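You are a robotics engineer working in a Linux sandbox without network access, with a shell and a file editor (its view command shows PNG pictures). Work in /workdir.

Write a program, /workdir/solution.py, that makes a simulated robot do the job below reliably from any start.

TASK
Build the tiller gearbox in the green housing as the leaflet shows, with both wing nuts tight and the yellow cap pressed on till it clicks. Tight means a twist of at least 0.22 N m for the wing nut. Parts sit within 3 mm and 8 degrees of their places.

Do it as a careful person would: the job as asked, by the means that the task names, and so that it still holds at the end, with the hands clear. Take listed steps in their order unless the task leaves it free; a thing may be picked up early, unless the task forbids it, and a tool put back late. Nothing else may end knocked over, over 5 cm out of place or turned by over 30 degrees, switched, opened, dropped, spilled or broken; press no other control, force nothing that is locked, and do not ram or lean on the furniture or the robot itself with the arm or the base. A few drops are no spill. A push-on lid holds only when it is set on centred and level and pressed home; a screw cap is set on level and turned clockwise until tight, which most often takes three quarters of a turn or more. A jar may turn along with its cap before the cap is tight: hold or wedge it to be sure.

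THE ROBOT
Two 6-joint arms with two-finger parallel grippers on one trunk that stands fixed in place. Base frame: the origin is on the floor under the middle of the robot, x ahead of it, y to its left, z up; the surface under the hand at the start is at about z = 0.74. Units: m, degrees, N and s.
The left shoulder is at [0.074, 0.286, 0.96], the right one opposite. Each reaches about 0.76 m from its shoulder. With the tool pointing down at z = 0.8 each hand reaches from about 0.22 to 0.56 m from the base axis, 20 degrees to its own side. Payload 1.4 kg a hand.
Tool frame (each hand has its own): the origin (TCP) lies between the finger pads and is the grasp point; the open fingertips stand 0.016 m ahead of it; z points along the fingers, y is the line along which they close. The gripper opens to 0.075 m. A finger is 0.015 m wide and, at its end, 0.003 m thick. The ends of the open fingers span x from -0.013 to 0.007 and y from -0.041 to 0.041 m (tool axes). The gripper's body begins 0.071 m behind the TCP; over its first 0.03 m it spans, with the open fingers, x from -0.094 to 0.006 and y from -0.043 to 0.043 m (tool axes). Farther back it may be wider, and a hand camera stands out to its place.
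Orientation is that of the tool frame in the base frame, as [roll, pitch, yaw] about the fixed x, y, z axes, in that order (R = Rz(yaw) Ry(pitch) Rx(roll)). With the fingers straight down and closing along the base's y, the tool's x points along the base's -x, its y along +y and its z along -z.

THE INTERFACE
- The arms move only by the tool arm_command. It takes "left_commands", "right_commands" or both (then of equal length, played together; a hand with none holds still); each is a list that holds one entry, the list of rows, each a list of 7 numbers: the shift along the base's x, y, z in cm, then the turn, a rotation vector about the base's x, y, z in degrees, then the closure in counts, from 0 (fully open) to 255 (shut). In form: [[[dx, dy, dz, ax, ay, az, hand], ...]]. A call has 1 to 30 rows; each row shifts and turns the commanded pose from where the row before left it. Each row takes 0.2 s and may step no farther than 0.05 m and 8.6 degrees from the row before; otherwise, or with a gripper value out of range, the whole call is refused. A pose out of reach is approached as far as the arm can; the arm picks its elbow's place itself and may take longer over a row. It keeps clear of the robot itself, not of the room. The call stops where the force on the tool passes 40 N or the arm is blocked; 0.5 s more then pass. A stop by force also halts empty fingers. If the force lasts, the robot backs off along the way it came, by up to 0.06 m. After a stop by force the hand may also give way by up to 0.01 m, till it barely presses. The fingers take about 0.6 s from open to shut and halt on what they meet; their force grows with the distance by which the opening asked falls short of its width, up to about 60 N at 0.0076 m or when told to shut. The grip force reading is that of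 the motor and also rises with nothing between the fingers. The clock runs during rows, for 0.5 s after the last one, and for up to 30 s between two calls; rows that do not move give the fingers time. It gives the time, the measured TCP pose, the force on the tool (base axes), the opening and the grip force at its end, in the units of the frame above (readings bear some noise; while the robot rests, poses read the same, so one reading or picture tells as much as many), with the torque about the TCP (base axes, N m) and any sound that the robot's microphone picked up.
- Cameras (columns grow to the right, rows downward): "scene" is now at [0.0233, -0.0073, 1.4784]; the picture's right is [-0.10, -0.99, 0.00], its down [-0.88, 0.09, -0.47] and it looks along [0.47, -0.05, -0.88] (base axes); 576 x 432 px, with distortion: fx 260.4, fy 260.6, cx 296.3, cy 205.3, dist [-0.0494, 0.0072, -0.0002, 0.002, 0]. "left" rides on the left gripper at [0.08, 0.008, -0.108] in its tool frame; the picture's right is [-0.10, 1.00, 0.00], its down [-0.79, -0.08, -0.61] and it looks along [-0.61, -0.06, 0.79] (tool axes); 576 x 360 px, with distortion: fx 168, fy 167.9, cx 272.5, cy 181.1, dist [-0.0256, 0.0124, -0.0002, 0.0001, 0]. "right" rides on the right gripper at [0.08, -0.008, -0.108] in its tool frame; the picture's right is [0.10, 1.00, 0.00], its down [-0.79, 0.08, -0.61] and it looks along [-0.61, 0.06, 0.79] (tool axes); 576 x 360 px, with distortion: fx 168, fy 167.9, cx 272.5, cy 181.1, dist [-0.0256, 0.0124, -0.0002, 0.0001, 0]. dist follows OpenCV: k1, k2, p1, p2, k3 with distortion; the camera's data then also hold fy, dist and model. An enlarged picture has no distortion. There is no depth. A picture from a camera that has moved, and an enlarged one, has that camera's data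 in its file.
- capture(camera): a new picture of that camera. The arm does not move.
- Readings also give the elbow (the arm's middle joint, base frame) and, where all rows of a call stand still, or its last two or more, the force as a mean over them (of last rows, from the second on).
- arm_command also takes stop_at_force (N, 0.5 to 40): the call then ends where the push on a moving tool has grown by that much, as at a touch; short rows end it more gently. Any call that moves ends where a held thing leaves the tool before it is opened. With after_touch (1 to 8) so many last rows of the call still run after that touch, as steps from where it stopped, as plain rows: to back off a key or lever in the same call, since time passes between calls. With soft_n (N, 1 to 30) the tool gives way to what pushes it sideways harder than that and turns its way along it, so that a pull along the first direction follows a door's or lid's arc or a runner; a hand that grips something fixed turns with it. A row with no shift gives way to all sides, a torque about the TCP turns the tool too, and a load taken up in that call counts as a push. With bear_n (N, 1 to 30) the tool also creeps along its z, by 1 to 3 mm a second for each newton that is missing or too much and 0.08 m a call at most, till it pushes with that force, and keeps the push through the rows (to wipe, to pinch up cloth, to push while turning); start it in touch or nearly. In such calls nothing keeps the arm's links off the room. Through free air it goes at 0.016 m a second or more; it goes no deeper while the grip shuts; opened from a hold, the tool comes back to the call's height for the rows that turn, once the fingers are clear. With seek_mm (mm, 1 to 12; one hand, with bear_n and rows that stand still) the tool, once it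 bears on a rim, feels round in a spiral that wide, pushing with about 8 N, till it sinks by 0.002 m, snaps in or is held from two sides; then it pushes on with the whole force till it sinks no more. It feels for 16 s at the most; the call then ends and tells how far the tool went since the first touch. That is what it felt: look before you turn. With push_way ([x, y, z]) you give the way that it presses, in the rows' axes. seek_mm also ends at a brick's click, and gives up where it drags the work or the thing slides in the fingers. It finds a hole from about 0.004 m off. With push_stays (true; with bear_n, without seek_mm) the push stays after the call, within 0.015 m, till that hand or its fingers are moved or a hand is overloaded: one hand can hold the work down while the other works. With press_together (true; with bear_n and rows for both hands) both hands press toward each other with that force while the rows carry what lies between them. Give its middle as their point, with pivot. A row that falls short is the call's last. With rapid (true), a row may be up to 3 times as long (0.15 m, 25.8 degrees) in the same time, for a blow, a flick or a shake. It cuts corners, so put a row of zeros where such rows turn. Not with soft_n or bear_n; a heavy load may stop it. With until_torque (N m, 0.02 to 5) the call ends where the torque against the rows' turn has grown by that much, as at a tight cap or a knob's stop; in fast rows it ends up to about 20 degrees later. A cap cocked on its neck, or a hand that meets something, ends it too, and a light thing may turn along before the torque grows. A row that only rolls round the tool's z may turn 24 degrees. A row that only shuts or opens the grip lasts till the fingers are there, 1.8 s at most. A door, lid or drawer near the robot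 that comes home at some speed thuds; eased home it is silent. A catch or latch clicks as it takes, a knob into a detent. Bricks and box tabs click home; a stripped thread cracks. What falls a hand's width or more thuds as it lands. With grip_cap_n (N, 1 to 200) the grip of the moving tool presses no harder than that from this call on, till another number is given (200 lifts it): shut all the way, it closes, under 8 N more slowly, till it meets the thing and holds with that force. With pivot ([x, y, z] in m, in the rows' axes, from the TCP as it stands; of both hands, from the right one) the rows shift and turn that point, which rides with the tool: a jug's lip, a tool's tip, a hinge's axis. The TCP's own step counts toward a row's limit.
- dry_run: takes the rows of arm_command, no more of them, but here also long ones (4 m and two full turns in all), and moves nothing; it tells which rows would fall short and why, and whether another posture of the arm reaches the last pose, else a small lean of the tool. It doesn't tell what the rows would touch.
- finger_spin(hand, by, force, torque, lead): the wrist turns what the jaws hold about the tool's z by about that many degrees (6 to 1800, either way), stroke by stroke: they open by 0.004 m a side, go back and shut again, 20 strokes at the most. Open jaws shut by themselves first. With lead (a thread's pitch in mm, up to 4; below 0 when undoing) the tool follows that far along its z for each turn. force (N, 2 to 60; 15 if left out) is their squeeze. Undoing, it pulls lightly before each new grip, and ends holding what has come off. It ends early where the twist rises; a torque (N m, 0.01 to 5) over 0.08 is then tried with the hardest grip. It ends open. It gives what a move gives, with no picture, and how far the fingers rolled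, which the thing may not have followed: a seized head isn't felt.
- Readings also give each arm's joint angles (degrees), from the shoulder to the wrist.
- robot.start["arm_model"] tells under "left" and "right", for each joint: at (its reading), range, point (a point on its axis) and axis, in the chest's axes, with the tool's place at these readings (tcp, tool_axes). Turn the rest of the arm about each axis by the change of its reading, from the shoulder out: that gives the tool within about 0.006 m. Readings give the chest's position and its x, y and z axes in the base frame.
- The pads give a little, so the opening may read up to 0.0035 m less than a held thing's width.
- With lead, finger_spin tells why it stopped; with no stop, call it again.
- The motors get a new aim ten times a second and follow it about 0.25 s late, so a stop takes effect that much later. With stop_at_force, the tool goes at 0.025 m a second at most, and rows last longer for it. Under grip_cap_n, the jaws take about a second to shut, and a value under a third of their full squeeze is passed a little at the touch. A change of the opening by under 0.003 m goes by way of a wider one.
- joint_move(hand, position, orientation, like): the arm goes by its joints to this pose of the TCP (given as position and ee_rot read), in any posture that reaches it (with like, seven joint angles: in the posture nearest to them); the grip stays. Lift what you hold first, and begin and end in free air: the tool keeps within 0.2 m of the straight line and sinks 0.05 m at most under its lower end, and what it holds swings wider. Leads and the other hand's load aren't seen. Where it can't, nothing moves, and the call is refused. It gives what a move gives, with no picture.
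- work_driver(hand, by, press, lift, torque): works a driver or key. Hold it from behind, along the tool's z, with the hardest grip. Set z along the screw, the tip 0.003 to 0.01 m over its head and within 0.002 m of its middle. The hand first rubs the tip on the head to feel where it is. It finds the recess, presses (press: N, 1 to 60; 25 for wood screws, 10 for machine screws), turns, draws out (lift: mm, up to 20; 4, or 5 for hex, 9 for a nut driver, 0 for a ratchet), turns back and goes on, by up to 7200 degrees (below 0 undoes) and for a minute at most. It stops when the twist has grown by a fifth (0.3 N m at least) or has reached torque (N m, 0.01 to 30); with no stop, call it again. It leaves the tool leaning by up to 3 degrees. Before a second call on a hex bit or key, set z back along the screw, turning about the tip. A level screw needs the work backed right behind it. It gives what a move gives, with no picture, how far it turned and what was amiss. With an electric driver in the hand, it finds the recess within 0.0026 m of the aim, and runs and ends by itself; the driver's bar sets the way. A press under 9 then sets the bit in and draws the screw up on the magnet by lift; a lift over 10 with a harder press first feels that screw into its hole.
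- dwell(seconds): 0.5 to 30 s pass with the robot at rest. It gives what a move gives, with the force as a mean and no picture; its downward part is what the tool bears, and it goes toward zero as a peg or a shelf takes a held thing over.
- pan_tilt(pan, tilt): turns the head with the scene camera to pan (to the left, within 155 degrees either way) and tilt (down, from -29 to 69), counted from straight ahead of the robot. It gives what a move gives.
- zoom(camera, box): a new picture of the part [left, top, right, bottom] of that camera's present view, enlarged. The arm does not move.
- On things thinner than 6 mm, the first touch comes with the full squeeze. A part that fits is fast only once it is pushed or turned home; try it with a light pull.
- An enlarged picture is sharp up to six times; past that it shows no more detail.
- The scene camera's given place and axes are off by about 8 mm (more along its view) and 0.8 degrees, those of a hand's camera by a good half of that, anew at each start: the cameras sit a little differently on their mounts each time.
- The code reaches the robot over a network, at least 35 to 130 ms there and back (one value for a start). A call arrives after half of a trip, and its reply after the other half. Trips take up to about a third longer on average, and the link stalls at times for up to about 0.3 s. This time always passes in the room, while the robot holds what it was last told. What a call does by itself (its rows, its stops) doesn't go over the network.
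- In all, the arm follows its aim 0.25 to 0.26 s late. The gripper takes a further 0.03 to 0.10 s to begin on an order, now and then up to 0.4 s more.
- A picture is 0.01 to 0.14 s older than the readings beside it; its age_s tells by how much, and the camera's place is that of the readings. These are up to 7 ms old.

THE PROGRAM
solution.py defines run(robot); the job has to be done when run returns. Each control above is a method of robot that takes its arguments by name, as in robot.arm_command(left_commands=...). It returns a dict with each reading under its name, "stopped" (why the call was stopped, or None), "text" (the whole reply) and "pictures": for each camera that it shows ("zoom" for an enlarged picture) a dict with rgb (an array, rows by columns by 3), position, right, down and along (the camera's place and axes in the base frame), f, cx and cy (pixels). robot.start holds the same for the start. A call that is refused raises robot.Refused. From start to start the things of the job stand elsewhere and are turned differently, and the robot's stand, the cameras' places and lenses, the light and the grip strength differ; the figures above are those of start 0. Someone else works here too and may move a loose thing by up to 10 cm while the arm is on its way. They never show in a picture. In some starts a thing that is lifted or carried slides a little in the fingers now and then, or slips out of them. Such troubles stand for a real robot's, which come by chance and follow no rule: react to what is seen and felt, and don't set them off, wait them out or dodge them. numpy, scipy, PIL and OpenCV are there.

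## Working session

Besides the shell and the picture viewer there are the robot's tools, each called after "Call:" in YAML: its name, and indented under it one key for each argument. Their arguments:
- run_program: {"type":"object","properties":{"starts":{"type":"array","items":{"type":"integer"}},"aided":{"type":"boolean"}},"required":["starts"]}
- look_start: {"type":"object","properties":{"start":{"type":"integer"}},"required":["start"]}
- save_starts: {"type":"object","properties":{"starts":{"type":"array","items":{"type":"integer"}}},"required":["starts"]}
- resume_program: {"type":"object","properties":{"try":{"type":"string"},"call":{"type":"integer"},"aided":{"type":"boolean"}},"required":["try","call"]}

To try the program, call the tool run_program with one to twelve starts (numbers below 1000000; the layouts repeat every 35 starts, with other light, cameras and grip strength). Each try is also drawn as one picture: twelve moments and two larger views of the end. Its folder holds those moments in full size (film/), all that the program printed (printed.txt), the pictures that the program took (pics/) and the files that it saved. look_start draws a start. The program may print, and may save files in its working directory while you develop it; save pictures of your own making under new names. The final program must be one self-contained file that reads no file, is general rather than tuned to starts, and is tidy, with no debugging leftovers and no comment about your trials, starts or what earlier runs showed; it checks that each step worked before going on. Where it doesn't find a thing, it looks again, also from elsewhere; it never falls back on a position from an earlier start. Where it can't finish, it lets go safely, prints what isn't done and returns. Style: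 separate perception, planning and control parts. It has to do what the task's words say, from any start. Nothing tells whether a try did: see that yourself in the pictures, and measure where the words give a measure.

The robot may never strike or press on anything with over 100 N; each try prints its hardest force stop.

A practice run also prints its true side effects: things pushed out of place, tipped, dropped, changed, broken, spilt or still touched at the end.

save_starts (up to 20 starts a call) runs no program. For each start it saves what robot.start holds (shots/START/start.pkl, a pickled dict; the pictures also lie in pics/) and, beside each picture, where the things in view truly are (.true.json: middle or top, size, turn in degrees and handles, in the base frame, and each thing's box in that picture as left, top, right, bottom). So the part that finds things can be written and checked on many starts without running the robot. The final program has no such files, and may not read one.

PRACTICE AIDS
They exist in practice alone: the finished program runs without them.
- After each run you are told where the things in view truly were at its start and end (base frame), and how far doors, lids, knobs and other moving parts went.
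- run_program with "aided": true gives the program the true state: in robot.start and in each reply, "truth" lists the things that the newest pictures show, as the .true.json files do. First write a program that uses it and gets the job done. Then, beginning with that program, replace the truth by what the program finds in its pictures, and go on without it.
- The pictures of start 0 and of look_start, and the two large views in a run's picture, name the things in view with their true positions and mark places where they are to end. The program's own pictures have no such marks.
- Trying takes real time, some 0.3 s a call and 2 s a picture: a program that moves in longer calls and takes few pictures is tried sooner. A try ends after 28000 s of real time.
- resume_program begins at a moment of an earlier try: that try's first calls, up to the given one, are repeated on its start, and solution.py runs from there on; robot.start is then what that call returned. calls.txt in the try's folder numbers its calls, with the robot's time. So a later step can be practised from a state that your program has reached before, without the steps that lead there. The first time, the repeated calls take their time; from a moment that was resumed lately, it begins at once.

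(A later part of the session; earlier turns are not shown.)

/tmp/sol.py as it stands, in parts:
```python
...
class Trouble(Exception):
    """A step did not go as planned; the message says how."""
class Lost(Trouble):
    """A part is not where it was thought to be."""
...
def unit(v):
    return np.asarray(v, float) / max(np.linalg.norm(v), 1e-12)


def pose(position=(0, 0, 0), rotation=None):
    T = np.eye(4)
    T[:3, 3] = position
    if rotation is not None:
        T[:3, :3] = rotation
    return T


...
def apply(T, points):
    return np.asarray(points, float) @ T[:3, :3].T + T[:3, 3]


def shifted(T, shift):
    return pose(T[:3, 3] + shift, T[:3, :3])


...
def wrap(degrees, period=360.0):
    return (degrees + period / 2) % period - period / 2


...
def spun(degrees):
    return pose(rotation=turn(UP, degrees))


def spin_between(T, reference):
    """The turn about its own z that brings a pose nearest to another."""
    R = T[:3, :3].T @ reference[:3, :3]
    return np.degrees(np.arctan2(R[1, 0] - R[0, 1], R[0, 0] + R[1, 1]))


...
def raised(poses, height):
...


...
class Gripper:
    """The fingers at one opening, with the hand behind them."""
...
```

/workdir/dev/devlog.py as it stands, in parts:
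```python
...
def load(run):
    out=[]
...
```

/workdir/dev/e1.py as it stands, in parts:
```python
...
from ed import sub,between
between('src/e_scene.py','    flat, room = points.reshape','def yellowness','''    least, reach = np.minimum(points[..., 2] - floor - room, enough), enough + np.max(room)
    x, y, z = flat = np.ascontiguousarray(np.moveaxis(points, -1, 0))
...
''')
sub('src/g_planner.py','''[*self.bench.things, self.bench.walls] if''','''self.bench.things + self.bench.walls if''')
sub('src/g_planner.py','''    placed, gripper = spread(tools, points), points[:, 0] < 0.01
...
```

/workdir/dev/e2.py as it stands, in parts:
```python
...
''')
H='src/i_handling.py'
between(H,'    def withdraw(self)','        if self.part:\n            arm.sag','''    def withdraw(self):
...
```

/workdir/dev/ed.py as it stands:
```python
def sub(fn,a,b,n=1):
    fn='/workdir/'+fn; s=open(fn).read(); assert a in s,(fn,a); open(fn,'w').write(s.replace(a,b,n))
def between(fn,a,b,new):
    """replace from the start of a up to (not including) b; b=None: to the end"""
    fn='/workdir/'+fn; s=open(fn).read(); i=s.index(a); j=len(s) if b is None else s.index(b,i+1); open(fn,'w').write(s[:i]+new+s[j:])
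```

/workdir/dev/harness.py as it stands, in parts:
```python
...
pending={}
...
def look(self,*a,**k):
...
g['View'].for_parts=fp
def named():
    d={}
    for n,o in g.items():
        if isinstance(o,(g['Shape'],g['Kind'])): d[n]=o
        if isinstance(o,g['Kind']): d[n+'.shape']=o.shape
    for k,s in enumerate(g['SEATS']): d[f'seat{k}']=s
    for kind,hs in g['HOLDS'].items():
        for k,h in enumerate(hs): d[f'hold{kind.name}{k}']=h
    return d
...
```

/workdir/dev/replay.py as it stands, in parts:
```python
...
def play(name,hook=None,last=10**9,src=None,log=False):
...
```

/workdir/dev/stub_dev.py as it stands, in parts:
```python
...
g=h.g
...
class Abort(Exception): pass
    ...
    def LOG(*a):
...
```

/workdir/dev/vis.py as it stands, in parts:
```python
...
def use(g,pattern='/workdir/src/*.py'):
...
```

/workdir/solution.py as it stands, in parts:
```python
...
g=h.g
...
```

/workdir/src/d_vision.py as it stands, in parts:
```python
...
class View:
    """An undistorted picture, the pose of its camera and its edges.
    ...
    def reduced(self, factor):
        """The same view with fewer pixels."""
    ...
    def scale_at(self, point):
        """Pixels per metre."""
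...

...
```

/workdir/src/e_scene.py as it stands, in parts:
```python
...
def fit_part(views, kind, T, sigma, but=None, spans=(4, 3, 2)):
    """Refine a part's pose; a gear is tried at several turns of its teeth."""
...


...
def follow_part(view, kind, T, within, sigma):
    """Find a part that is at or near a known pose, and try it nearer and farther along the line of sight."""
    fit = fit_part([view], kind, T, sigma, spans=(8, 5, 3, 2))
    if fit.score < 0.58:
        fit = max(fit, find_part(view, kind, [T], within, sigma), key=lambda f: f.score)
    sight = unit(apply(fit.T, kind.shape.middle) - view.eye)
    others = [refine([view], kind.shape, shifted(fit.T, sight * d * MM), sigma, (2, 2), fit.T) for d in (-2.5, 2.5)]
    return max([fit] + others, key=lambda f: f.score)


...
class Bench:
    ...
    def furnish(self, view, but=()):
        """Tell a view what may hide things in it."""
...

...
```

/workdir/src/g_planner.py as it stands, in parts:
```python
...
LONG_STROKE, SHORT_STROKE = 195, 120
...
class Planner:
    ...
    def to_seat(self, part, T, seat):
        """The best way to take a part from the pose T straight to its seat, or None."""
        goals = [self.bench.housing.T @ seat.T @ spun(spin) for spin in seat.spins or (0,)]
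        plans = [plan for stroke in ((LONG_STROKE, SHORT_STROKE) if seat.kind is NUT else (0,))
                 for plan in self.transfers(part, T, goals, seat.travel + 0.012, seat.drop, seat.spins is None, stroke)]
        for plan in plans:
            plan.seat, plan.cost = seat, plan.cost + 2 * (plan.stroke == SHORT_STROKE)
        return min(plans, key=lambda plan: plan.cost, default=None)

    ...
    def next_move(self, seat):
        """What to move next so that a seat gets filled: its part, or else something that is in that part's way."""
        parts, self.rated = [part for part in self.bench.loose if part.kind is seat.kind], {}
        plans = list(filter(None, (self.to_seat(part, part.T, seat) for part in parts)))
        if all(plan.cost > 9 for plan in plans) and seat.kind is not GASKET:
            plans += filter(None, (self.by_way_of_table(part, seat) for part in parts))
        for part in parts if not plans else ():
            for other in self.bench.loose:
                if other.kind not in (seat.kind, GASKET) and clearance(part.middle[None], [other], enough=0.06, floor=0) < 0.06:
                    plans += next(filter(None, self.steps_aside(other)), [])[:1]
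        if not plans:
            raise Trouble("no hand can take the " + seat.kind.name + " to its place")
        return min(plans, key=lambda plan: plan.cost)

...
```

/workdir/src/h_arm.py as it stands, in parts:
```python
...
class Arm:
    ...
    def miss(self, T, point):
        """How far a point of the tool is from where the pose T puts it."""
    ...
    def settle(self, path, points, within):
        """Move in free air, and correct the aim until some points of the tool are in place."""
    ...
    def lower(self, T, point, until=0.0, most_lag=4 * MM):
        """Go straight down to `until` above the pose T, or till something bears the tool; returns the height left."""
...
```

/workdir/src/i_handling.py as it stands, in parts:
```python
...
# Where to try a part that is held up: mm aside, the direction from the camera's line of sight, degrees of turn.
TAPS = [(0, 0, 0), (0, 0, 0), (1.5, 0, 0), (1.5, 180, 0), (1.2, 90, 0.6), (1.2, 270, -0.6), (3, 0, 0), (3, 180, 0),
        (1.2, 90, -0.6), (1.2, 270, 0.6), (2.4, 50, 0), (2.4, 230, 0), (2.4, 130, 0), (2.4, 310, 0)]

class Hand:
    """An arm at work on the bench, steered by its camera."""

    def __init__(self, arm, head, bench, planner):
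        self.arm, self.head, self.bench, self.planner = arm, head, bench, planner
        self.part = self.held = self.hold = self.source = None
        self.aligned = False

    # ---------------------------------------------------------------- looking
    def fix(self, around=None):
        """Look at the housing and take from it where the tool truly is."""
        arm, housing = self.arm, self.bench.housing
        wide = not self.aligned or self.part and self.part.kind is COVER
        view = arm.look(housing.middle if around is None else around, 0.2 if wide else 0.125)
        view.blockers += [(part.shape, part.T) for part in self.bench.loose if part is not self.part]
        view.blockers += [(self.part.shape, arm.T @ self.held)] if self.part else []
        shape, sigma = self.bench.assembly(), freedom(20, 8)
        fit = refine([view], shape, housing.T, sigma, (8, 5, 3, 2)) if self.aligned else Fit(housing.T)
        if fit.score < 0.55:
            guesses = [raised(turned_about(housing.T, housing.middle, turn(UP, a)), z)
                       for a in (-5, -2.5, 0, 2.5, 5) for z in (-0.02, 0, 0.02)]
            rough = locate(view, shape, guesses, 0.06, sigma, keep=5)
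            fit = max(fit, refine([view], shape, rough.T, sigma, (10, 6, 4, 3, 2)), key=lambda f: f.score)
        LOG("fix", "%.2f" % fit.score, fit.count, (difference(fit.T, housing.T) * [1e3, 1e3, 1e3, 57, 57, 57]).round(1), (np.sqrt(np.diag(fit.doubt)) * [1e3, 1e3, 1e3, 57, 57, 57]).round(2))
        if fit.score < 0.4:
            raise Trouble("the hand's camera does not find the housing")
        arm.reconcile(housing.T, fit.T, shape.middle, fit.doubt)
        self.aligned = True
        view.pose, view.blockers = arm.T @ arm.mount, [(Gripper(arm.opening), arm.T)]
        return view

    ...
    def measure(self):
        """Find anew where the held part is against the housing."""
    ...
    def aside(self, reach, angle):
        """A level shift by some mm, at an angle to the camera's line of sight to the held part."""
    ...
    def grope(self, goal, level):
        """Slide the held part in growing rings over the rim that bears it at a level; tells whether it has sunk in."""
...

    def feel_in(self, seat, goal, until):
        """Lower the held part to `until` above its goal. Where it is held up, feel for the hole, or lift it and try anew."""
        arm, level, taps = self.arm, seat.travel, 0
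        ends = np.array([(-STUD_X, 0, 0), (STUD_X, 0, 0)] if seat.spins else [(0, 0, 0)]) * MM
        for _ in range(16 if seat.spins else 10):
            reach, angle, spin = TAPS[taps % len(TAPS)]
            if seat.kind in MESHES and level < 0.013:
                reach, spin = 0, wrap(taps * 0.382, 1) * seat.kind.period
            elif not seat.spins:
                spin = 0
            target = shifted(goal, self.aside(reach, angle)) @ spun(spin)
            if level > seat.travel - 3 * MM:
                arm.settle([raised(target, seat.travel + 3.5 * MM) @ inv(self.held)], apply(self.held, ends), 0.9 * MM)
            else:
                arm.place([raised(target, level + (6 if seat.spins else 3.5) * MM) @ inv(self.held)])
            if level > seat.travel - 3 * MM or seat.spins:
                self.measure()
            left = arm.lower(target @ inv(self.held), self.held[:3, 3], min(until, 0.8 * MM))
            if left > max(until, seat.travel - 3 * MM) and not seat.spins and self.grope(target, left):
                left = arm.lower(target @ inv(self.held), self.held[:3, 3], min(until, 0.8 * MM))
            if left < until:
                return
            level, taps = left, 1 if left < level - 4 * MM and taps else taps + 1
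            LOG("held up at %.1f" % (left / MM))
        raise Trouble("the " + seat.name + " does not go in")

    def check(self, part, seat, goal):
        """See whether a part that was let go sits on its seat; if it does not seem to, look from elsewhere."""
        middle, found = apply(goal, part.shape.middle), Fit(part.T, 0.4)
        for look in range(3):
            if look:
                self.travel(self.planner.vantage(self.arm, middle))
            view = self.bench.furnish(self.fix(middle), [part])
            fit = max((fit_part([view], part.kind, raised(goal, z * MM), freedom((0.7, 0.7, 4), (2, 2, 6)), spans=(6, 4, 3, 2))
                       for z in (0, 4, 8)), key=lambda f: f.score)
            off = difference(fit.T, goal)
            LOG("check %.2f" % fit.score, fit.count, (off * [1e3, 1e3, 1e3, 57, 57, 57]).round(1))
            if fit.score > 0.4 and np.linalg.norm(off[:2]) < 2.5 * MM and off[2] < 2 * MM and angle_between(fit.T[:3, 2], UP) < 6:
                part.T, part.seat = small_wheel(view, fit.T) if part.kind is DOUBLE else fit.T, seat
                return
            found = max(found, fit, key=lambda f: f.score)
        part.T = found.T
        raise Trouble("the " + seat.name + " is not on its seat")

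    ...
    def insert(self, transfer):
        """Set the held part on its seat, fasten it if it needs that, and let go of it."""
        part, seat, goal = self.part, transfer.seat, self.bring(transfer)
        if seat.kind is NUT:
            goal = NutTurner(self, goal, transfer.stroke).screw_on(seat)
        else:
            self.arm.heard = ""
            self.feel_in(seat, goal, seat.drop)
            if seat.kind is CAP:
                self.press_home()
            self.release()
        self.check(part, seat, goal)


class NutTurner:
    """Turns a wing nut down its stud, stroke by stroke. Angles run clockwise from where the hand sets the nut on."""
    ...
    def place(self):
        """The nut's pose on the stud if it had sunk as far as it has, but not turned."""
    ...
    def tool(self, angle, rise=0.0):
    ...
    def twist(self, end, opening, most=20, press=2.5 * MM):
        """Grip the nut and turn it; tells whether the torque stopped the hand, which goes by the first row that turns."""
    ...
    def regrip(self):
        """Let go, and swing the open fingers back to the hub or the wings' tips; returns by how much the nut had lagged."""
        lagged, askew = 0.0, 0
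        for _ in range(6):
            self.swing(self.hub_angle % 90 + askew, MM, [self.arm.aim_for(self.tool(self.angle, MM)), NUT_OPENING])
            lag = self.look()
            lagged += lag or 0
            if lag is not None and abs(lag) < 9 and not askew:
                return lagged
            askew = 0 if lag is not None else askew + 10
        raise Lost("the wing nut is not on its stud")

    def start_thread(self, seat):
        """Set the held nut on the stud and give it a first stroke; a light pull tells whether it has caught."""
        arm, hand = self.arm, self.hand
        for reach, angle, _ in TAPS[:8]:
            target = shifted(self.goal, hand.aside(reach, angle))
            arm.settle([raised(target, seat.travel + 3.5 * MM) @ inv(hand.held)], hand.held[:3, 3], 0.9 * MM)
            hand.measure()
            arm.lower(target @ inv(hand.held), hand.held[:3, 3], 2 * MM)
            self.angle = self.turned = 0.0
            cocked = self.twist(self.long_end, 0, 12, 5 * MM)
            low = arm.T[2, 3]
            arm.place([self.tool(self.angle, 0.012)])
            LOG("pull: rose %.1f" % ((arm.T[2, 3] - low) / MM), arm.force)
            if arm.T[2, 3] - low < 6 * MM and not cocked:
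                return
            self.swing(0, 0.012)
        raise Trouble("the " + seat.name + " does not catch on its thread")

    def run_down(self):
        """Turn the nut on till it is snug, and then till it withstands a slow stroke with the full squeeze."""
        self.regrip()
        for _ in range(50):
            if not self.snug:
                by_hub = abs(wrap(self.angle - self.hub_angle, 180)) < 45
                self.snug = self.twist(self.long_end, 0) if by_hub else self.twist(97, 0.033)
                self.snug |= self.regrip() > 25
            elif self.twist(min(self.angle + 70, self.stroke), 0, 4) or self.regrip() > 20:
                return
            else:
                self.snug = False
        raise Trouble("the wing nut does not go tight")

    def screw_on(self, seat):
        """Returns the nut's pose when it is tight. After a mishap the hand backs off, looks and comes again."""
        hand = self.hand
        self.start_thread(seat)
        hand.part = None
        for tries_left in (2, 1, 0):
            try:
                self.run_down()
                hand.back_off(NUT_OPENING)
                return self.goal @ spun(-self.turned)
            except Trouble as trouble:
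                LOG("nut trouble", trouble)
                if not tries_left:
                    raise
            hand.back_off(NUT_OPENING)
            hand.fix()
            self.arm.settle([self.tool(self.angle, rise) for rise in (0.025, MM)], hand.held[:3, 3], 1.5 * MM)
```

View /workdir/view/a.png

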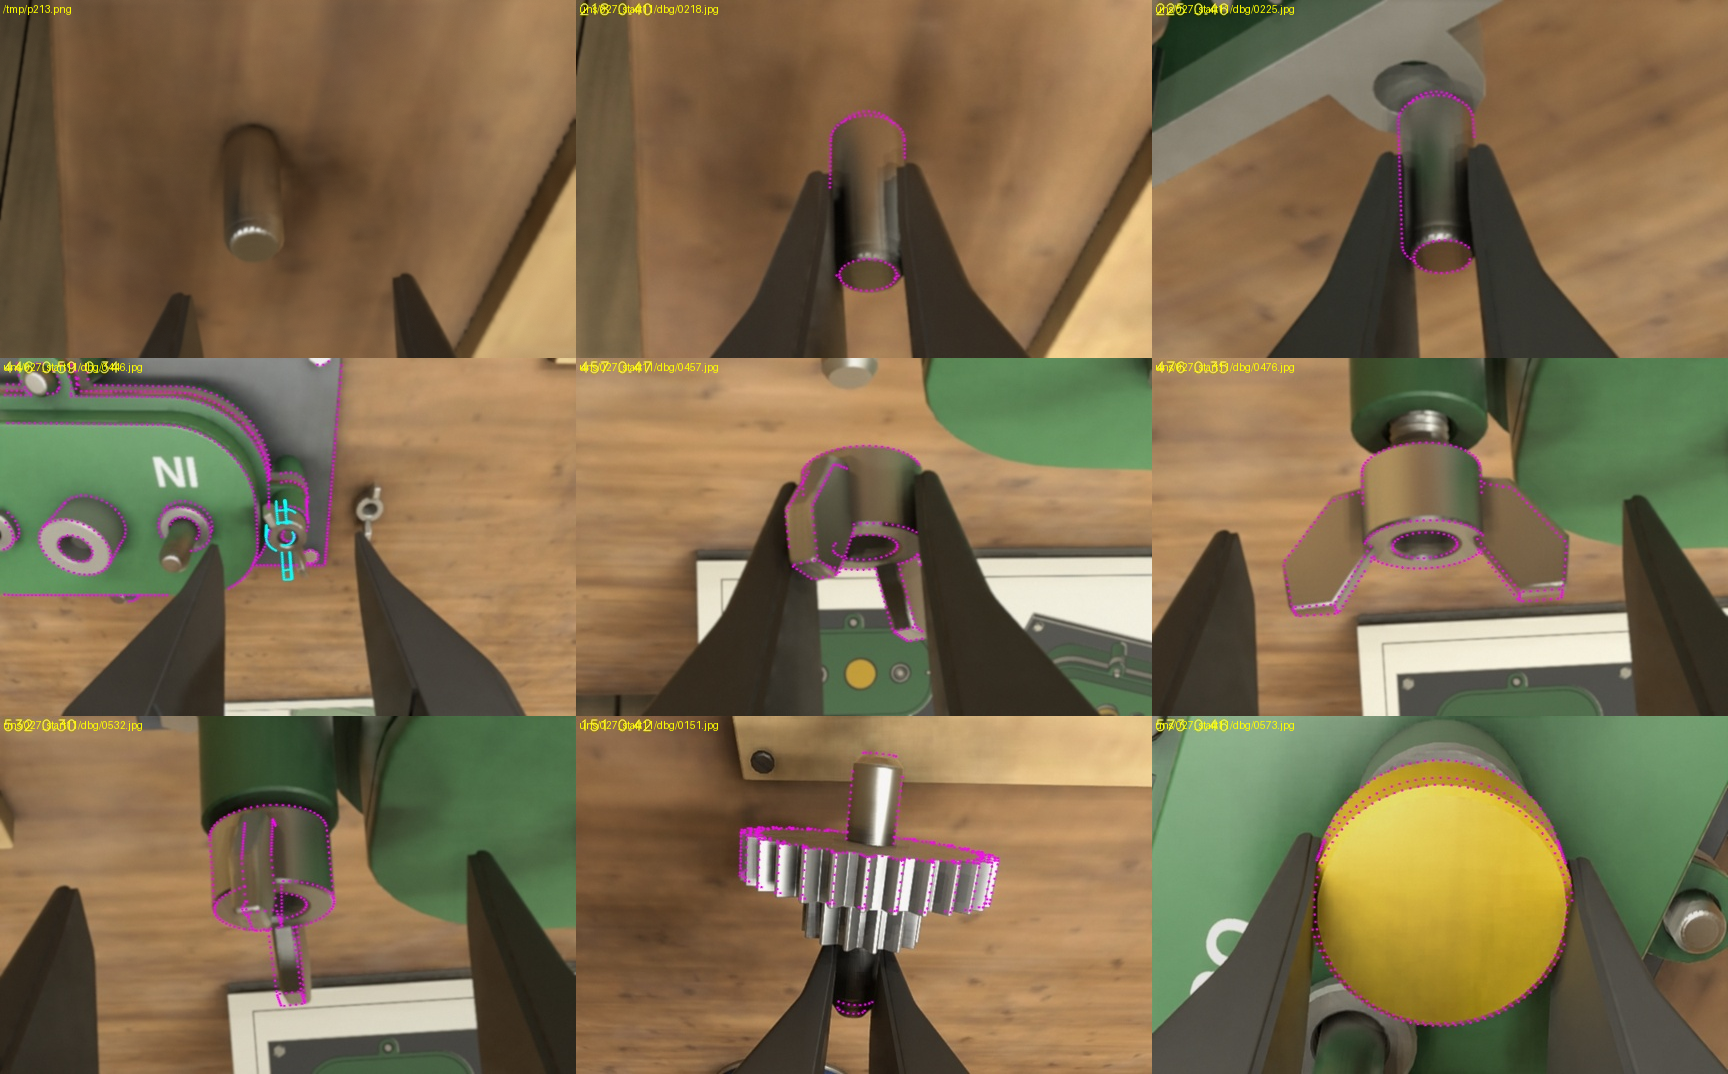

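```bash
cd /workdir && cat dev/replay.py; cat dev/r2.py | head -40; cat /tmp/t10.txt | wc -l
```

```text
"""Replay of a recorded run through its own source: replay.play(RUN, hook) ; hook(g) may patch the module."""
import sys,os,glob,types,numpy as np,cv2
sys.path.insert(0,'/workdir/dev')
import devlog
class Done(BaseException): pass
class Robot:
    class Refused(Exception): pass
    def __init__(s,run,last=10**9):
        s.run=run; s.log=devlog.load(run); s.n=0; s.last=last; s.start=s.reply(0)
    def reply(s,n):
        r=dict(s.log[n][3]); r['pictures']={c:{**p,'rgb':cv2.imread(os.path.join(s.run,p['file']))[:,:,::-1].copy()} for c,p in r['pictures'].items()}; return r
    def __getattr__(s,name):
        def call(**kw):
            s.n+=1
            if s.n>=len(s.log) or s.n>s.last: raise Done()
            assert s.log[s.n][1]==name,(s.n,name,s.log[s.n][1]); return s.reply(s.n)
        return call
def play(name,hook=None,last=10**9,src=None,log=False):
    run=sorted(glob.glob(f'/workdir/runs/{name}*'))[0]
    gen=types.ModuleType('gen'); sys.modules['gen']=gen; g=gen.__dict__
    text=open(run+'/src.txt').read() if src is None else ''.join(open(f).read() for f in sorted(glob.glob(src+'/*.py')))
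    exec(compile(text,'gen','exec'),g)
    robot=Robot(run,last); g['LOG']=(lambda *a: print(robot.n,*a,flush=True)) if log else (lambda *a: None)
    if hook: hook(g,robot)
    try: g['run'](robot)
    except Done: pass
    return g,robot
import sys,pickle,time; sys.path.insert(0,'/workdir/dev')
import vis; vis.use(globals()); LOG=lambda *a:None
kinds={k.name:k for k in (*SMALL_KINDS,COVER,GASKET)}
ims=[]
for n,p,P,expected,goal,T,op,things in pickle.load(open('keep/nutviews.pkl','rb')):
    view=View(p,P); view.blockers=[(Gripper(op),T)]+[(kinds[k].shape,t) for k,t in things if k]
    sigma=freedom((3,3,1.5),(2,2,10))
    t=time.time()
    a=max((refine([view],NUT.shape,expected@spun(s),sigma,(8,5,3,2)) for s in (0,10)),key=lambda f:f.score); t1=time.time()
    b=max((follow_part(view,NUT,expected@spun(s),0.005,sigma) for s in (0,10)),key=lambda f:f.score); t2=time.time()
    c=find_part(view,NUT,[expected@spun(s) for s in np.arange(0,180,9)],0.006,sigma,keep=5,normal=None); t3=time.time()
    f=lambda x:'%.2f %s %4.0f'%(x.score,((x.T[:3,3]-goal[:3,3])/MM).round(1),wrap(spin_between(expected,x.T)-60,180)+60)
    if a.score<0.5 or abs(a.score-c.score)>0.06: print(n,f(a),'|',f(b),'|',f(c),'t %.1f %.1f %.1f'%(t1-t,t2-t1,t3-t2))
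    if n in (351,359,442,368): ims+=[vis.overlay(view,[(NUT.shape,c.T)])]
import os; os.system('rm -f view/*'); vis.grid(ims,2,'view/a.png')
9
```

```bash
cd /workdir && cat > dev/r3.py <<'EOF'
"""r3.py RUN : collect close-up fits -> keep/fits_RUN.pkl"""
import sys,pickle; sys.path.insert(0,'/workdir/dev')
import replay,numpy as np
out=[]
def hook(g,robot):
    g['SEATS'][:]=g['SEATS']
    names={id(o):n for n,o in g.items() if isinstance(o,g['Shape'])}; names.update({id(o.shape):n+'.shape' for n,o in g.items() if isinstance(o,g['Kind'])})
    kinds={id(o):n for n,o in g.items() if isinstance(o,g['Kind'])}
    orig=g['follow_part']
    def follow(view,kind,T,within,sigma):
        f=orig(view,kind,T,within,sigma)
        out.append(dict(n=robot.n,who=sys._getframe(1).f_code.co_name,picture=view.picture,pose=view.pose.copy(),wood=view.wood,kind=kinds[id(kind)],guess=T.copy(),T=f.T.copy(),score=f.score,within=within,sigma=sigma,
            blockers=[(names.get(id(s)) or 'Gripper(%f)'%(s.inner*0.002),t.copy()) for s,t in view.blockers]))
        return f
    g['follow_part']=follow
replay.play(sys.argv[1],hook)
pickle.dump(out,open(f'/workdir/keep/fits_{sys.argv[1]}.pkl','wb')); print(len(out))
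EOF
time OMP_NUM_THREADS=1 python3 dev/r3.py 027
```

```text
The gearbox is built.
124
real	3m34.997s
user	3m32.251s
sys	0m0.999s
```

```bash
cd /workdir && cat > dev/r4.py <<'EOF'
import sys,pickle,time; sys.path.insert(0,'/workdir/dev')
import vis; vis.use(globals()); LOG=lambda *a:None
D=pickle.load(open('keep/fits_027.pkl','rb')); rng=np.random.default_rng(0); rows={}
for d in D:
    kind=eval(d['kind'])
    if kind in (GASKET,COVER) or d['who']=='look' and d['n']%3: continue
    view=View(d['picture'],d['pose'],None,d['wood']); view.blockers=[(eval(s),T) for s,T in d['blockers']]
    scale=view.scale_at(d['T'][:3,3])*MM; los=unit(d['T'][:3,3]-view.eye); r=[scale]
    for target in (99,4.5,3.2,2.4):
        v=view.reduced(round(scale/target,1))
        f=follow_part(v,kind,d['guess'],d['within'],d['sigma'])
        bad=max(fit_part([v],kind,shifted(d['T'],view.pose[:3,:3]@[7*MM*np.cos(a),7*MM*np.sin(a),0]),d['sigma']/3,spans=(3,2)).score for a in (0.5,2.5,4.5))
        r+=[f.score,bad,(f.T[:3,3]-d['T'][:3,3])@los/MM]
    rows.setdefault((d['who'],d['kind']),[]).append(r)
    if kind is DOWEL: print(d['n'],np.round(r,2))
np.set_printoptions(precision=2,suppress=True,linewidth=200)
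for k,r in rows.items():
    r=np.array(r); print(k,len(r),'scale %.1f'%r[:,0].mean(),'| '.join('%.2f min %.2f bad %.2f d %.1f '%(r[:,j].mean(),r[:,j].min(),r[:,j+1].mean(),np.sqrt((r[:,j+2]**2).mean())) for j in (1,4,7,10)))
EOF
time OMP_NUM_THREADS=1 python3 dev/r4.py
```

```text
213 [ 5.61  0.43  0.04  0.    0.43  0.04  0.    0.5   0.13 -0.3   0.5   0.16  2.44]
218 [ 7.33  0.4   0.09  0.    0.48  0.14 -0.63  0.52  0.18 -0.09  0.54  0.1   0.75]
220 [7.46 0.4  0.12 0.   0.55 0.04 2.98 0.62 0.07 3.01 0.65 0.18 3.49]
225 [ 7.46  0.46  0.11  0.    0.51  0.13 -0.06  0.47  0.13 -0.04  0.44  0.1   1.08]
237 [5.53 0.56 0.03 0.   0.56 0.03 0.   0.64 0.07 0.98 0.63 0.08 2.26]
241 [6.77 0.61 0.12 0.   0.63 0.05 0.41 0.57 0.08 0.25 0.58 0.07 0.31]
244 [6.69 0.68 0.14 0.   0.69 0.17 0.98 0.66 0.2  1.87 0.66 0.21 2.3 ]
249 [6.76 0.63 0.2  0.   0.65 0.18 0.79 0.65 0.17 1.47 0.62 0.19 2.5 ]
('find', 'BUSH') 5 scale 5.4 0.69 min 0.68 bad 0.06 d 0.0 | 0.69 min 0.68 bad 0.06 d 0.2 | 0.68 min 0.64 bad 0.10 d 0.7 | 0.67 min 0.60 bad 0.17 d 1.4 
('inspect', 'BUSH') 10 scale 7.0 0.71 min 0.64 bad 0.09 d 0.0 | 0.72 min 0.66 bad 0.12 d 0.6 | 0.70 min 0.65 bad 0.16 d 0.7 | 0.69 min 0.63 bad 0.20 d 1.1 
('find', 'PINION') 2 scale 3.0 0.61 min 0.60 bad 0.06 d 0.0 | 0.61 min 0.60 bad 0.06 d 0.0 | 0.61 min 0.60 bad 0.06 d 0.0 | 0.62 min 0.62 bad 0.06 d 0.1 
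('inspect', 'PINION') 3 scale 3.4 0.58 min 0.52 bad 0.10 d 0.0 | 0.58 min 0.52 bad 0.10 d 0.0 | 0.58 min 0.52 bad 0.10 d 0.0 | 0.59 min 0.54 bad 0.11 d 0.4 
('find', 'DOUBLE') 4 scale 3.1 0.56 min 0.50 bad 0.14 d 0.0 | 0.56 min 0.50 bad 0.14 d 0.0 | 0.57 min 0.52 bad 0.15 d 0.2 | 0.57 min 0.52 bad 0.17 d 0.5 
('inspect', 'DOUBLE') 4 scale 3.5 0.61 min 0.42 bad 0.12 d 0.0 | 0.61 min 0.42 bad 0.12 d 0.0 | 0.61 min 0.43 bad 0.12 d 0.1 | 0.64 min 0.46 bad 0.15 d 0.4 
('find', 'OUTPUT') 2 scale 2.4 0.57 min 0.57 bad 0.11 d 0.0 | 0.57 min 0.57 bad 0.11 d 0.0 | 0.57 min 0.57 bad 0.11 d 0.0 | 0.57 min 0.57 bad 0.11 d 0.0 
('inspect', 'OUTPUT') 3 scale 2.7 0.57 min 0.56 bad 0.11 d 0.0 | 0.57 min 0.56 bad 0.11 d 0.0 | 0.57 min 0.56 bad 0.11 d 0.0 | 0.57 min 0.56 bad 0.11 d 0.0 
('find', 'DOWEL') 2 scale 5.6 0.49 min 0.43 bad 0.04 d 0.0 | 0.49 min 0.43 bad 0.04 d 0.0 | 0.57 min 0.50 bad 0.10 d 0.7 | 0.56 min 0.50 bad 0.12 d 2.4 
('inspect', 'DOWEL') 6 scale 7.1 0.53 min 0.40 bad 0.13 d 0.0 | 0.58 min 0.48 bad 0.12 d 1.4 | 0.58 min 0.47 bad 0.14 d 1.6 | 0.58 min 0.44 bad 0.14 d 2.1 
('find', 'NUT') 2 scale 4.7 0.51 min 0.49 bad 0.06 d 0.0 | 0.51 min 0.49 bad 0.06 d 0.0 | 0.55 min 0.55 bad 0.10 d 0.4 | 0.58 min 0.56 bad 0.13 d 0.7 
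('inspect', 'NUT') 6 scale 7.3 0.46 min 0.41 bad 0.10 d 0.0 | 0.50 min 0.48 bad 0.13 d 0.5 | 0.50 min 0.45 bad 0.15 d 1.0 | 0.50 min 0.45 bad 0.18 d 1.0 
('look', 'NUT') 14 scale 7.2 0.49 min 0.25 bad 0.09 d 0.0 | 0.57 min 0.33 bad 0.18 d 0.7 | 0.60 min 0.38 bad 0.20 d 1.0 | 0.60 min 0.44 bad 0.22 d 1.7 
('find', 'CAP') 2 scale 5.5 0.51 min 0.50 bad 0.07 d 0.0 | 0.49 min 0.49 bad 0.08 d 0.0 | 0.54 min 0.54 bad 0.11 d 1.4 | 0.63 min 0.61 bad 0.14 d 0.9 
('inspect', 'CAP') 3 scale 7.3 0.48 min 0.46 bad 0.04 d 0.0 | 0.60 min 0.53 bad 0.08 d 0.1 | 0.69 min 0.68 bad 0.10 d 0.1 | 0.67 min 0.64 bad 0.12 d 0.4 
real	1m29.791s
user	1m28.995s
sys	0m0.348s
```

```bash
cd /workdir && cat > /tmp/e4.py <<'EOF'
import sys; sys.path.insert(0,'/workdir/dev')
from ed import *
between('src/i_handling.py','    def feel_in(','    def check(','''    def feel_in(self, seat, goal):
        """Lower the held part till it may be let go. Where it is held up, feel for the hole, or lift it and try anew."""
        arm, level, taps = self.arm, seat.travel, 0
        ends = np.array([(-STUD_X, 0, 0), (STUD_X, 0, 0)] if seat.spins else [(0, 0, 0)]) * MM
        on_teeth = 0.014 if seat.kind in MESHES else 0
        for _ in range(12):
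            reach, angle, spin = TAPS[taps]
            if level < on_teeth:
                reach, spin = 0, wrap(taps * 0.382, 1) * seat.kind.period
            target = shifted(goal, self.aside(reach, angle)) @ spun(spin)
            if level > seat.travel - 3 * MM:
                arm.settle([raised(target, seat.travel + 3.5 * MM) @ inv(self.held)], apply(self.held, ends), 0.9 * MM)
            else:
                arm.place([raised(target, level + (6 if seat.spins else 3.5) * MM) @ inv(self.held)])
            if level > on_teeth:
                self.measure()
            left = arm.lower(target @ inv(self.held), self.held[:3, 3], 0.8 * MM)
            while left > max(seat.drop, on_teeth) and self.grope(target, left):
                left = arm.lower(target @ inv(self.held), self.held[:3, 3], 0.8 * MM)
            if left < seat.drop + 2 * MM:
                return
            level, taps = left, 1 if left < level - 4 * MM else taps + 1
            LOG("held up at %.1f" % (left / MM))
        raise Trouble("the " + seat.name + " does not go in")

''')
sub('src/i_handling.py','self.feel_in(seat, goal, seat.drop)','self.feel_in(seat, goal)')
between('src/i_handling.py','TAPS = [','class Hand:','''TAPS = [(0, 0, 0), (0, 0, 0), (1.5, 0, 0.6), (1.5, 180, -0.6), (3, 0, 0), (3, 180, 0), (1.5, 90, -0.6), (1.5, 270, 0.6),
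        (0, 0, 1.2), (0, 0, -1.2), (4.5, 0, 0), (4.5, 180, 0)]


''')
sub('src/i_handling.py','for reach, angle, _ in TAPS[:8]:','for reach, angle, _ in TAPS:')
sub('src/i_handling.py','''        if fit.score < 0.4:
            raise Lost(''','''        if fit.score < 0.36:
            raise Lost(''')
sub('src/i_handling.py','''            view = self.bench.furnish(self.fix(middle), [part])
''','''            view = self.fix(middle)
            view = self.bench.furnish(self.arm.look(middle, 0.07) if part.shape.reach < 0.03 else view, [part])
''')
sub('src/i_handling.py','if fit.score > 0.4 and np.linalg.norm(off[:2])','if fit.score > 0.37 and np.linalg.norm(off[:2])')
sub('src/e_scene.py','''    fit = fit_part([view], kind, T, sigma, spans=(8, 5, 3, 2))
''','''    view = view.reduced(round(view.scale_at(T[:3, 3]) * MM / 4.2, 1))
    fit = fit_part([view], kind, T, sigma, spans=(8, 5, 3, 2))
''')
# nuts
sub('src/i_handling.py','goal = NutTurner(self, goal, transfer.stroke).screw_on(seat)','goal = NutTurner(self, goal, transfer.stroke).screw_on(seat, transfer.grip)')
sub('src/i_handling.py','''    def screw_on(self, seat):''','''    def screw_on(self, seat, grip):''')
sub('src/i_handling.py','''        hand.part = None
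        for tries_left''','''        hand.part, hand.held = None, inv(grip) @ spun(spin_between(inv(grip), hand.held))
        for tries_left''')
sub('src/i_handling.py','''            lag = self.look()
''','''            if np.linalg.norm(self.arm.miss(self.tool(self.angle, MM), self.hand.held[:3, 3])) > 3 * MM:
                self.arm.settle([self.tool(self.angle, MM)], self.hand.held[:3, 3], 2 * MM)
            lag = self.look()
''')
between('src/i_handling.py','''            elif self.twist(min(''','''        raise Trouble("the wing nut does not go tight")''','''                continue
            stopped = self.twist(min(self.angle + 70, self.stroke), 0, 4)
            gripped = self.arm.opening > 0.012
            if gripped and stopped:
                return
            self.snug = self.regrip() > 20
            if gripped and self.snug:
                return
''')
sub('src/g_planner.py','plan.cost + 2 * (plan.stroke == SHORT_STROKE)','plan.cost + 5 * (plan.stroke == SHORT_STROKE)')
sub('src/g_planner.py','if all(plan.cost > 9 for plan in plans)','if all(plan.cost > 7 for plan in plans)')
sub('dev/harness.py',"def named():","""_follow=g['follow_part']
def follow(view,kind,*a,**k):
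    f=_follow(view,kind,*a,**k)
    if out[0] is not None: pending[id(view),id(kind.shape)]=(view,kind.shape,f,view.pose.copy(),list(view.blockers),None)
    return f
g['follow_part']=follow
def named():""")
EOF
python3 /tmp/e4.py; sed -n '/def run_down/,/def screw_on/p' src/i_handling.py; cat /tmp/t10.txt | wc -l
```

```text
    def run_down(self):
        """Turn the nut on till it is snug, and then till it withstands a slow stroke with the full squeeze."""
        self.regrip()
        for _ in range(50):
            if not self.snug:
                by_hub = abs(wrap(self.angle - self.hub_angle, 180)) < 45
                self.snug = self.twist(self.long_end, 0) if by_hub else self.twist(97, 0.033)
                self.snug |= self.regrip() > 25
                continue
            stopped = self.twist(min(self.angle + 70, self.stroke), 0, 4)
            gripped = self.arm.opening > 0.012
            if gripped and stopped:
                return
            self.snug = self.regrip() > 20
            if gripped and self.snug:
                return
        raise Trouble("the wing nut does not go tight")

    def screw_on(self, seat, grip):
11
```

```bash
cd /workdir && echo '{"skip":[10,11],"troubles":4,"minutes":40}' > dev/opt.json
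```

```text
(no output)
```

Call:
run_program:
  starts: [18]

```text
start 18: the program ran to its end; ended at 997 s after 423 calls; force stops 0; side effects: none; picture: runs/028_start18/film.png
truly, at the start (base frame, m): flanged bush middle [0.25, -0.151, 0.751], turned 90.0 degrees; flanged bush middle [0.303, -0.054, 0.751], turned 17.0 degrees; flanged bush middle [0.451, -0.453, 0.76], turned -141.0 degrees; input pinion middle [0.659, -0.458, 0.78], turned -92.0 degrees; double gear middle [0.561, -0.127, 0.772], turned -179.0 degrees; output gear middle [0.406, -0.368, 0.793], turned -15.0 degrees; dowel pin middle [0.501, -0.57, 0.752], turned 110.0 degrees; dowel pin middle [0.29, -0.082, 0.745], turned -41.0 degrees; red housing gasket middle [0.3, 0.18, 0.758], turned -90.0 degrees; gear cover middle [0.458, 0.157, 0.761], turned 84.0 degrees; wing nut middle [0.25, -0.004, 0.749], turned 172.0 degrees; wing nut middle [0.228, -0.332, 0.749], turned 3.0 degrees; yellow blanking cap middle [0.341, -0.218, 0.751], turned -46.0 degrees
truly, at the end (base frame, m): flanged bush middle [0.42, -0.07, 0.765], turned -31.0 degrees; flanged bush middle [0.42, -0.158, 0.765], turned 47.0 degrees; flanged bush middle [0.42, -0.112, 0.765], turned -112.0 degrees; input pinion middle [0.42, -0.069, 0.797], turned -1.0 degrees; double gear middle [0.42, -0.111, 0.789], turned -114.0 degrees; output gear middle [0.42, -0.158, 0.801], turned -91.0 degrees; dowel pin middle [0.475, -0.12, 0.786], turned 150.0 degrees; dowel pin middle [0.406, 0.333, 0.745], turned -12.0 degrees; red housing gasket middle [0.3, 0.18, 0.758], turned -90.0 degrees; gear cover middle [0.458, 0.157, 0.761], turned 84.0 degrees; wing nut middle [0.25, -0.004, 0.749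], turned 172.0 degrees; wing nut middle [0.228, -0.332, 0.749], turned 3.0 degrees; yellow blanking cap middle [0.341, -0.218, 0.751], turned -46.0 degrees
At the near dowel: the dowel is not where it was seen.
At the near dowel: no hand can take the dowel to its place.
At the near dowel: no hand can take the dowel to its place.
At the near dowel: no hand can take the dowel to its place.
n()
         ~~^^
  File "solution.py", line 18, in <lambda>
    h.guarded(lambda: g['run'](robot))
                      ~~~~~~~~^^^^^^^
  File "/workdir/src/j_job.py", line 96, in run
    while left and job.fill(left[0]):
                   ~~~~~~~~^^^^^^^^^
  File "/workdir/src/j_job.py", line 84, in fill
    LOG("TROUBLE", seat.name, trouble)
    ~~~^^^^^^^^^^^^^^^^^^^^^^^^^^^^^^^
  File "solution.py", line 14, in LOG
    if n[0]>=OPT.get('troubles',3): raise Abort('too many troubles')
                                    ^^^^^^^^^^^^^^^^^^^^^^^^^^^^^^^^
<run_path>.Abort: too many troubles
```

Call:
run_program:
  starts: [4]

```text
start 4: the program ran to its end; ended at 627 s after 289 calls; force stops 0; side effects: none; picture: runs/029_start4/film.png
truly, at the start (base frame, m): flanged bush middle [0.379, -0.407, 0.76], turned -18.0 degrees; flanged bush middle [0.186, -0.138, 0.751], turned 47.0 degrees; flanged bush middle [0.551, -0.493, 0.751], turned -46.0 degrees; input pinion middle [0.507, -0.076, 0.78], turned -159.0 degrees; double gear middle [0.344, -0.51, 0.772], turned 99.0 degrees; output gear middle [0.499, -0.294, 0.784], turned 91.0 degrees; dowel pin middle [0.317, -0.218, 0.745], turned -176.0 degrees; red housing gasket middle [0.25, 0.23, 0.758], turned -90.0 degrees; gear cover middle [0.446, 0.15, 0.761], turned 167.0 degrees; wing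 nut middle [0.245, -0.024, 0.749], turned 158.0 degrees; wing nut middle [0.267, -0.148, 0.749], turned 74.0 degrees; yellow blanking cap middle [0.259, -0.226, 0.753], turned -97.0 degrees
truly, at the end (base frame, m): flanged bush middle [0.37, -0.02, 0.765], turned -85.0 degrees; flanged bush middle [0.37, -0.108, 0.765], turned 124.0 degrees; flanged bush middle [0.371, -0.062, 0.765], turned -47.0 degrees; input pinion middle [0.371, -0.02, 0.797], turned 30.0 degrees; double gear middle [0.371, -0.062, 0.789], turned 29.0 degrees; output gear middle [0.37, -0.108, 0.801], turned 26.0 degrees; dowel pin middle [0.425, -0.07, 0.786], turned -91.0 degrees; red housing gasket middle [0.25, 0.23, 0.758], turned -90.0 degrees; gear cover middle [0.446, 0.15, 0.761], turned 167.0 degrees; wing nut middle [0.245, -0.024, 0.749], turned 158.0 degrees; wing nut middle [0.267, -0.148, 0.749], turned 74.0 degrees; yellow blanking cap middle [0.259, -0.226, 0.753], turned -97.0 degrees
At the near dowel: no hand can take the dowel to its place.
At the near dowel: no hand can take the dowel to its place.
At the near dowel: no hand can take the dowel to its place.
At the near dowel: no hand can take the dowel to its place.
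n()
         ~~^^
  File "solution.py", line 18, in <lambda>
    h.guarded(lambda: g['run'](robot))
                      ~~~~~~~~^^^^^^^
  File "/workdir/src/j_job.py", line 96, in run
    while left and job.fill(left[0]):
                   ~~~~~~~~^^^^^^^^^
  File "/workdir/src/j_job.py", line 84, in fill
    LOG("TROUBLE", seat.name, trouble)
    ~~~^^^^^^^^^^^^^^^^^^^^^^^^^^^^^^^
  File "solution.py", line 14, in LOG
    if n[0]>=OPT.get('troubles',3): raise Abort('too many troubles')
                                    ^^^^^^^^^^^^^^^^^^^^^^^^^^^^^^^^
<run_path>.Abort: too many troubles
```

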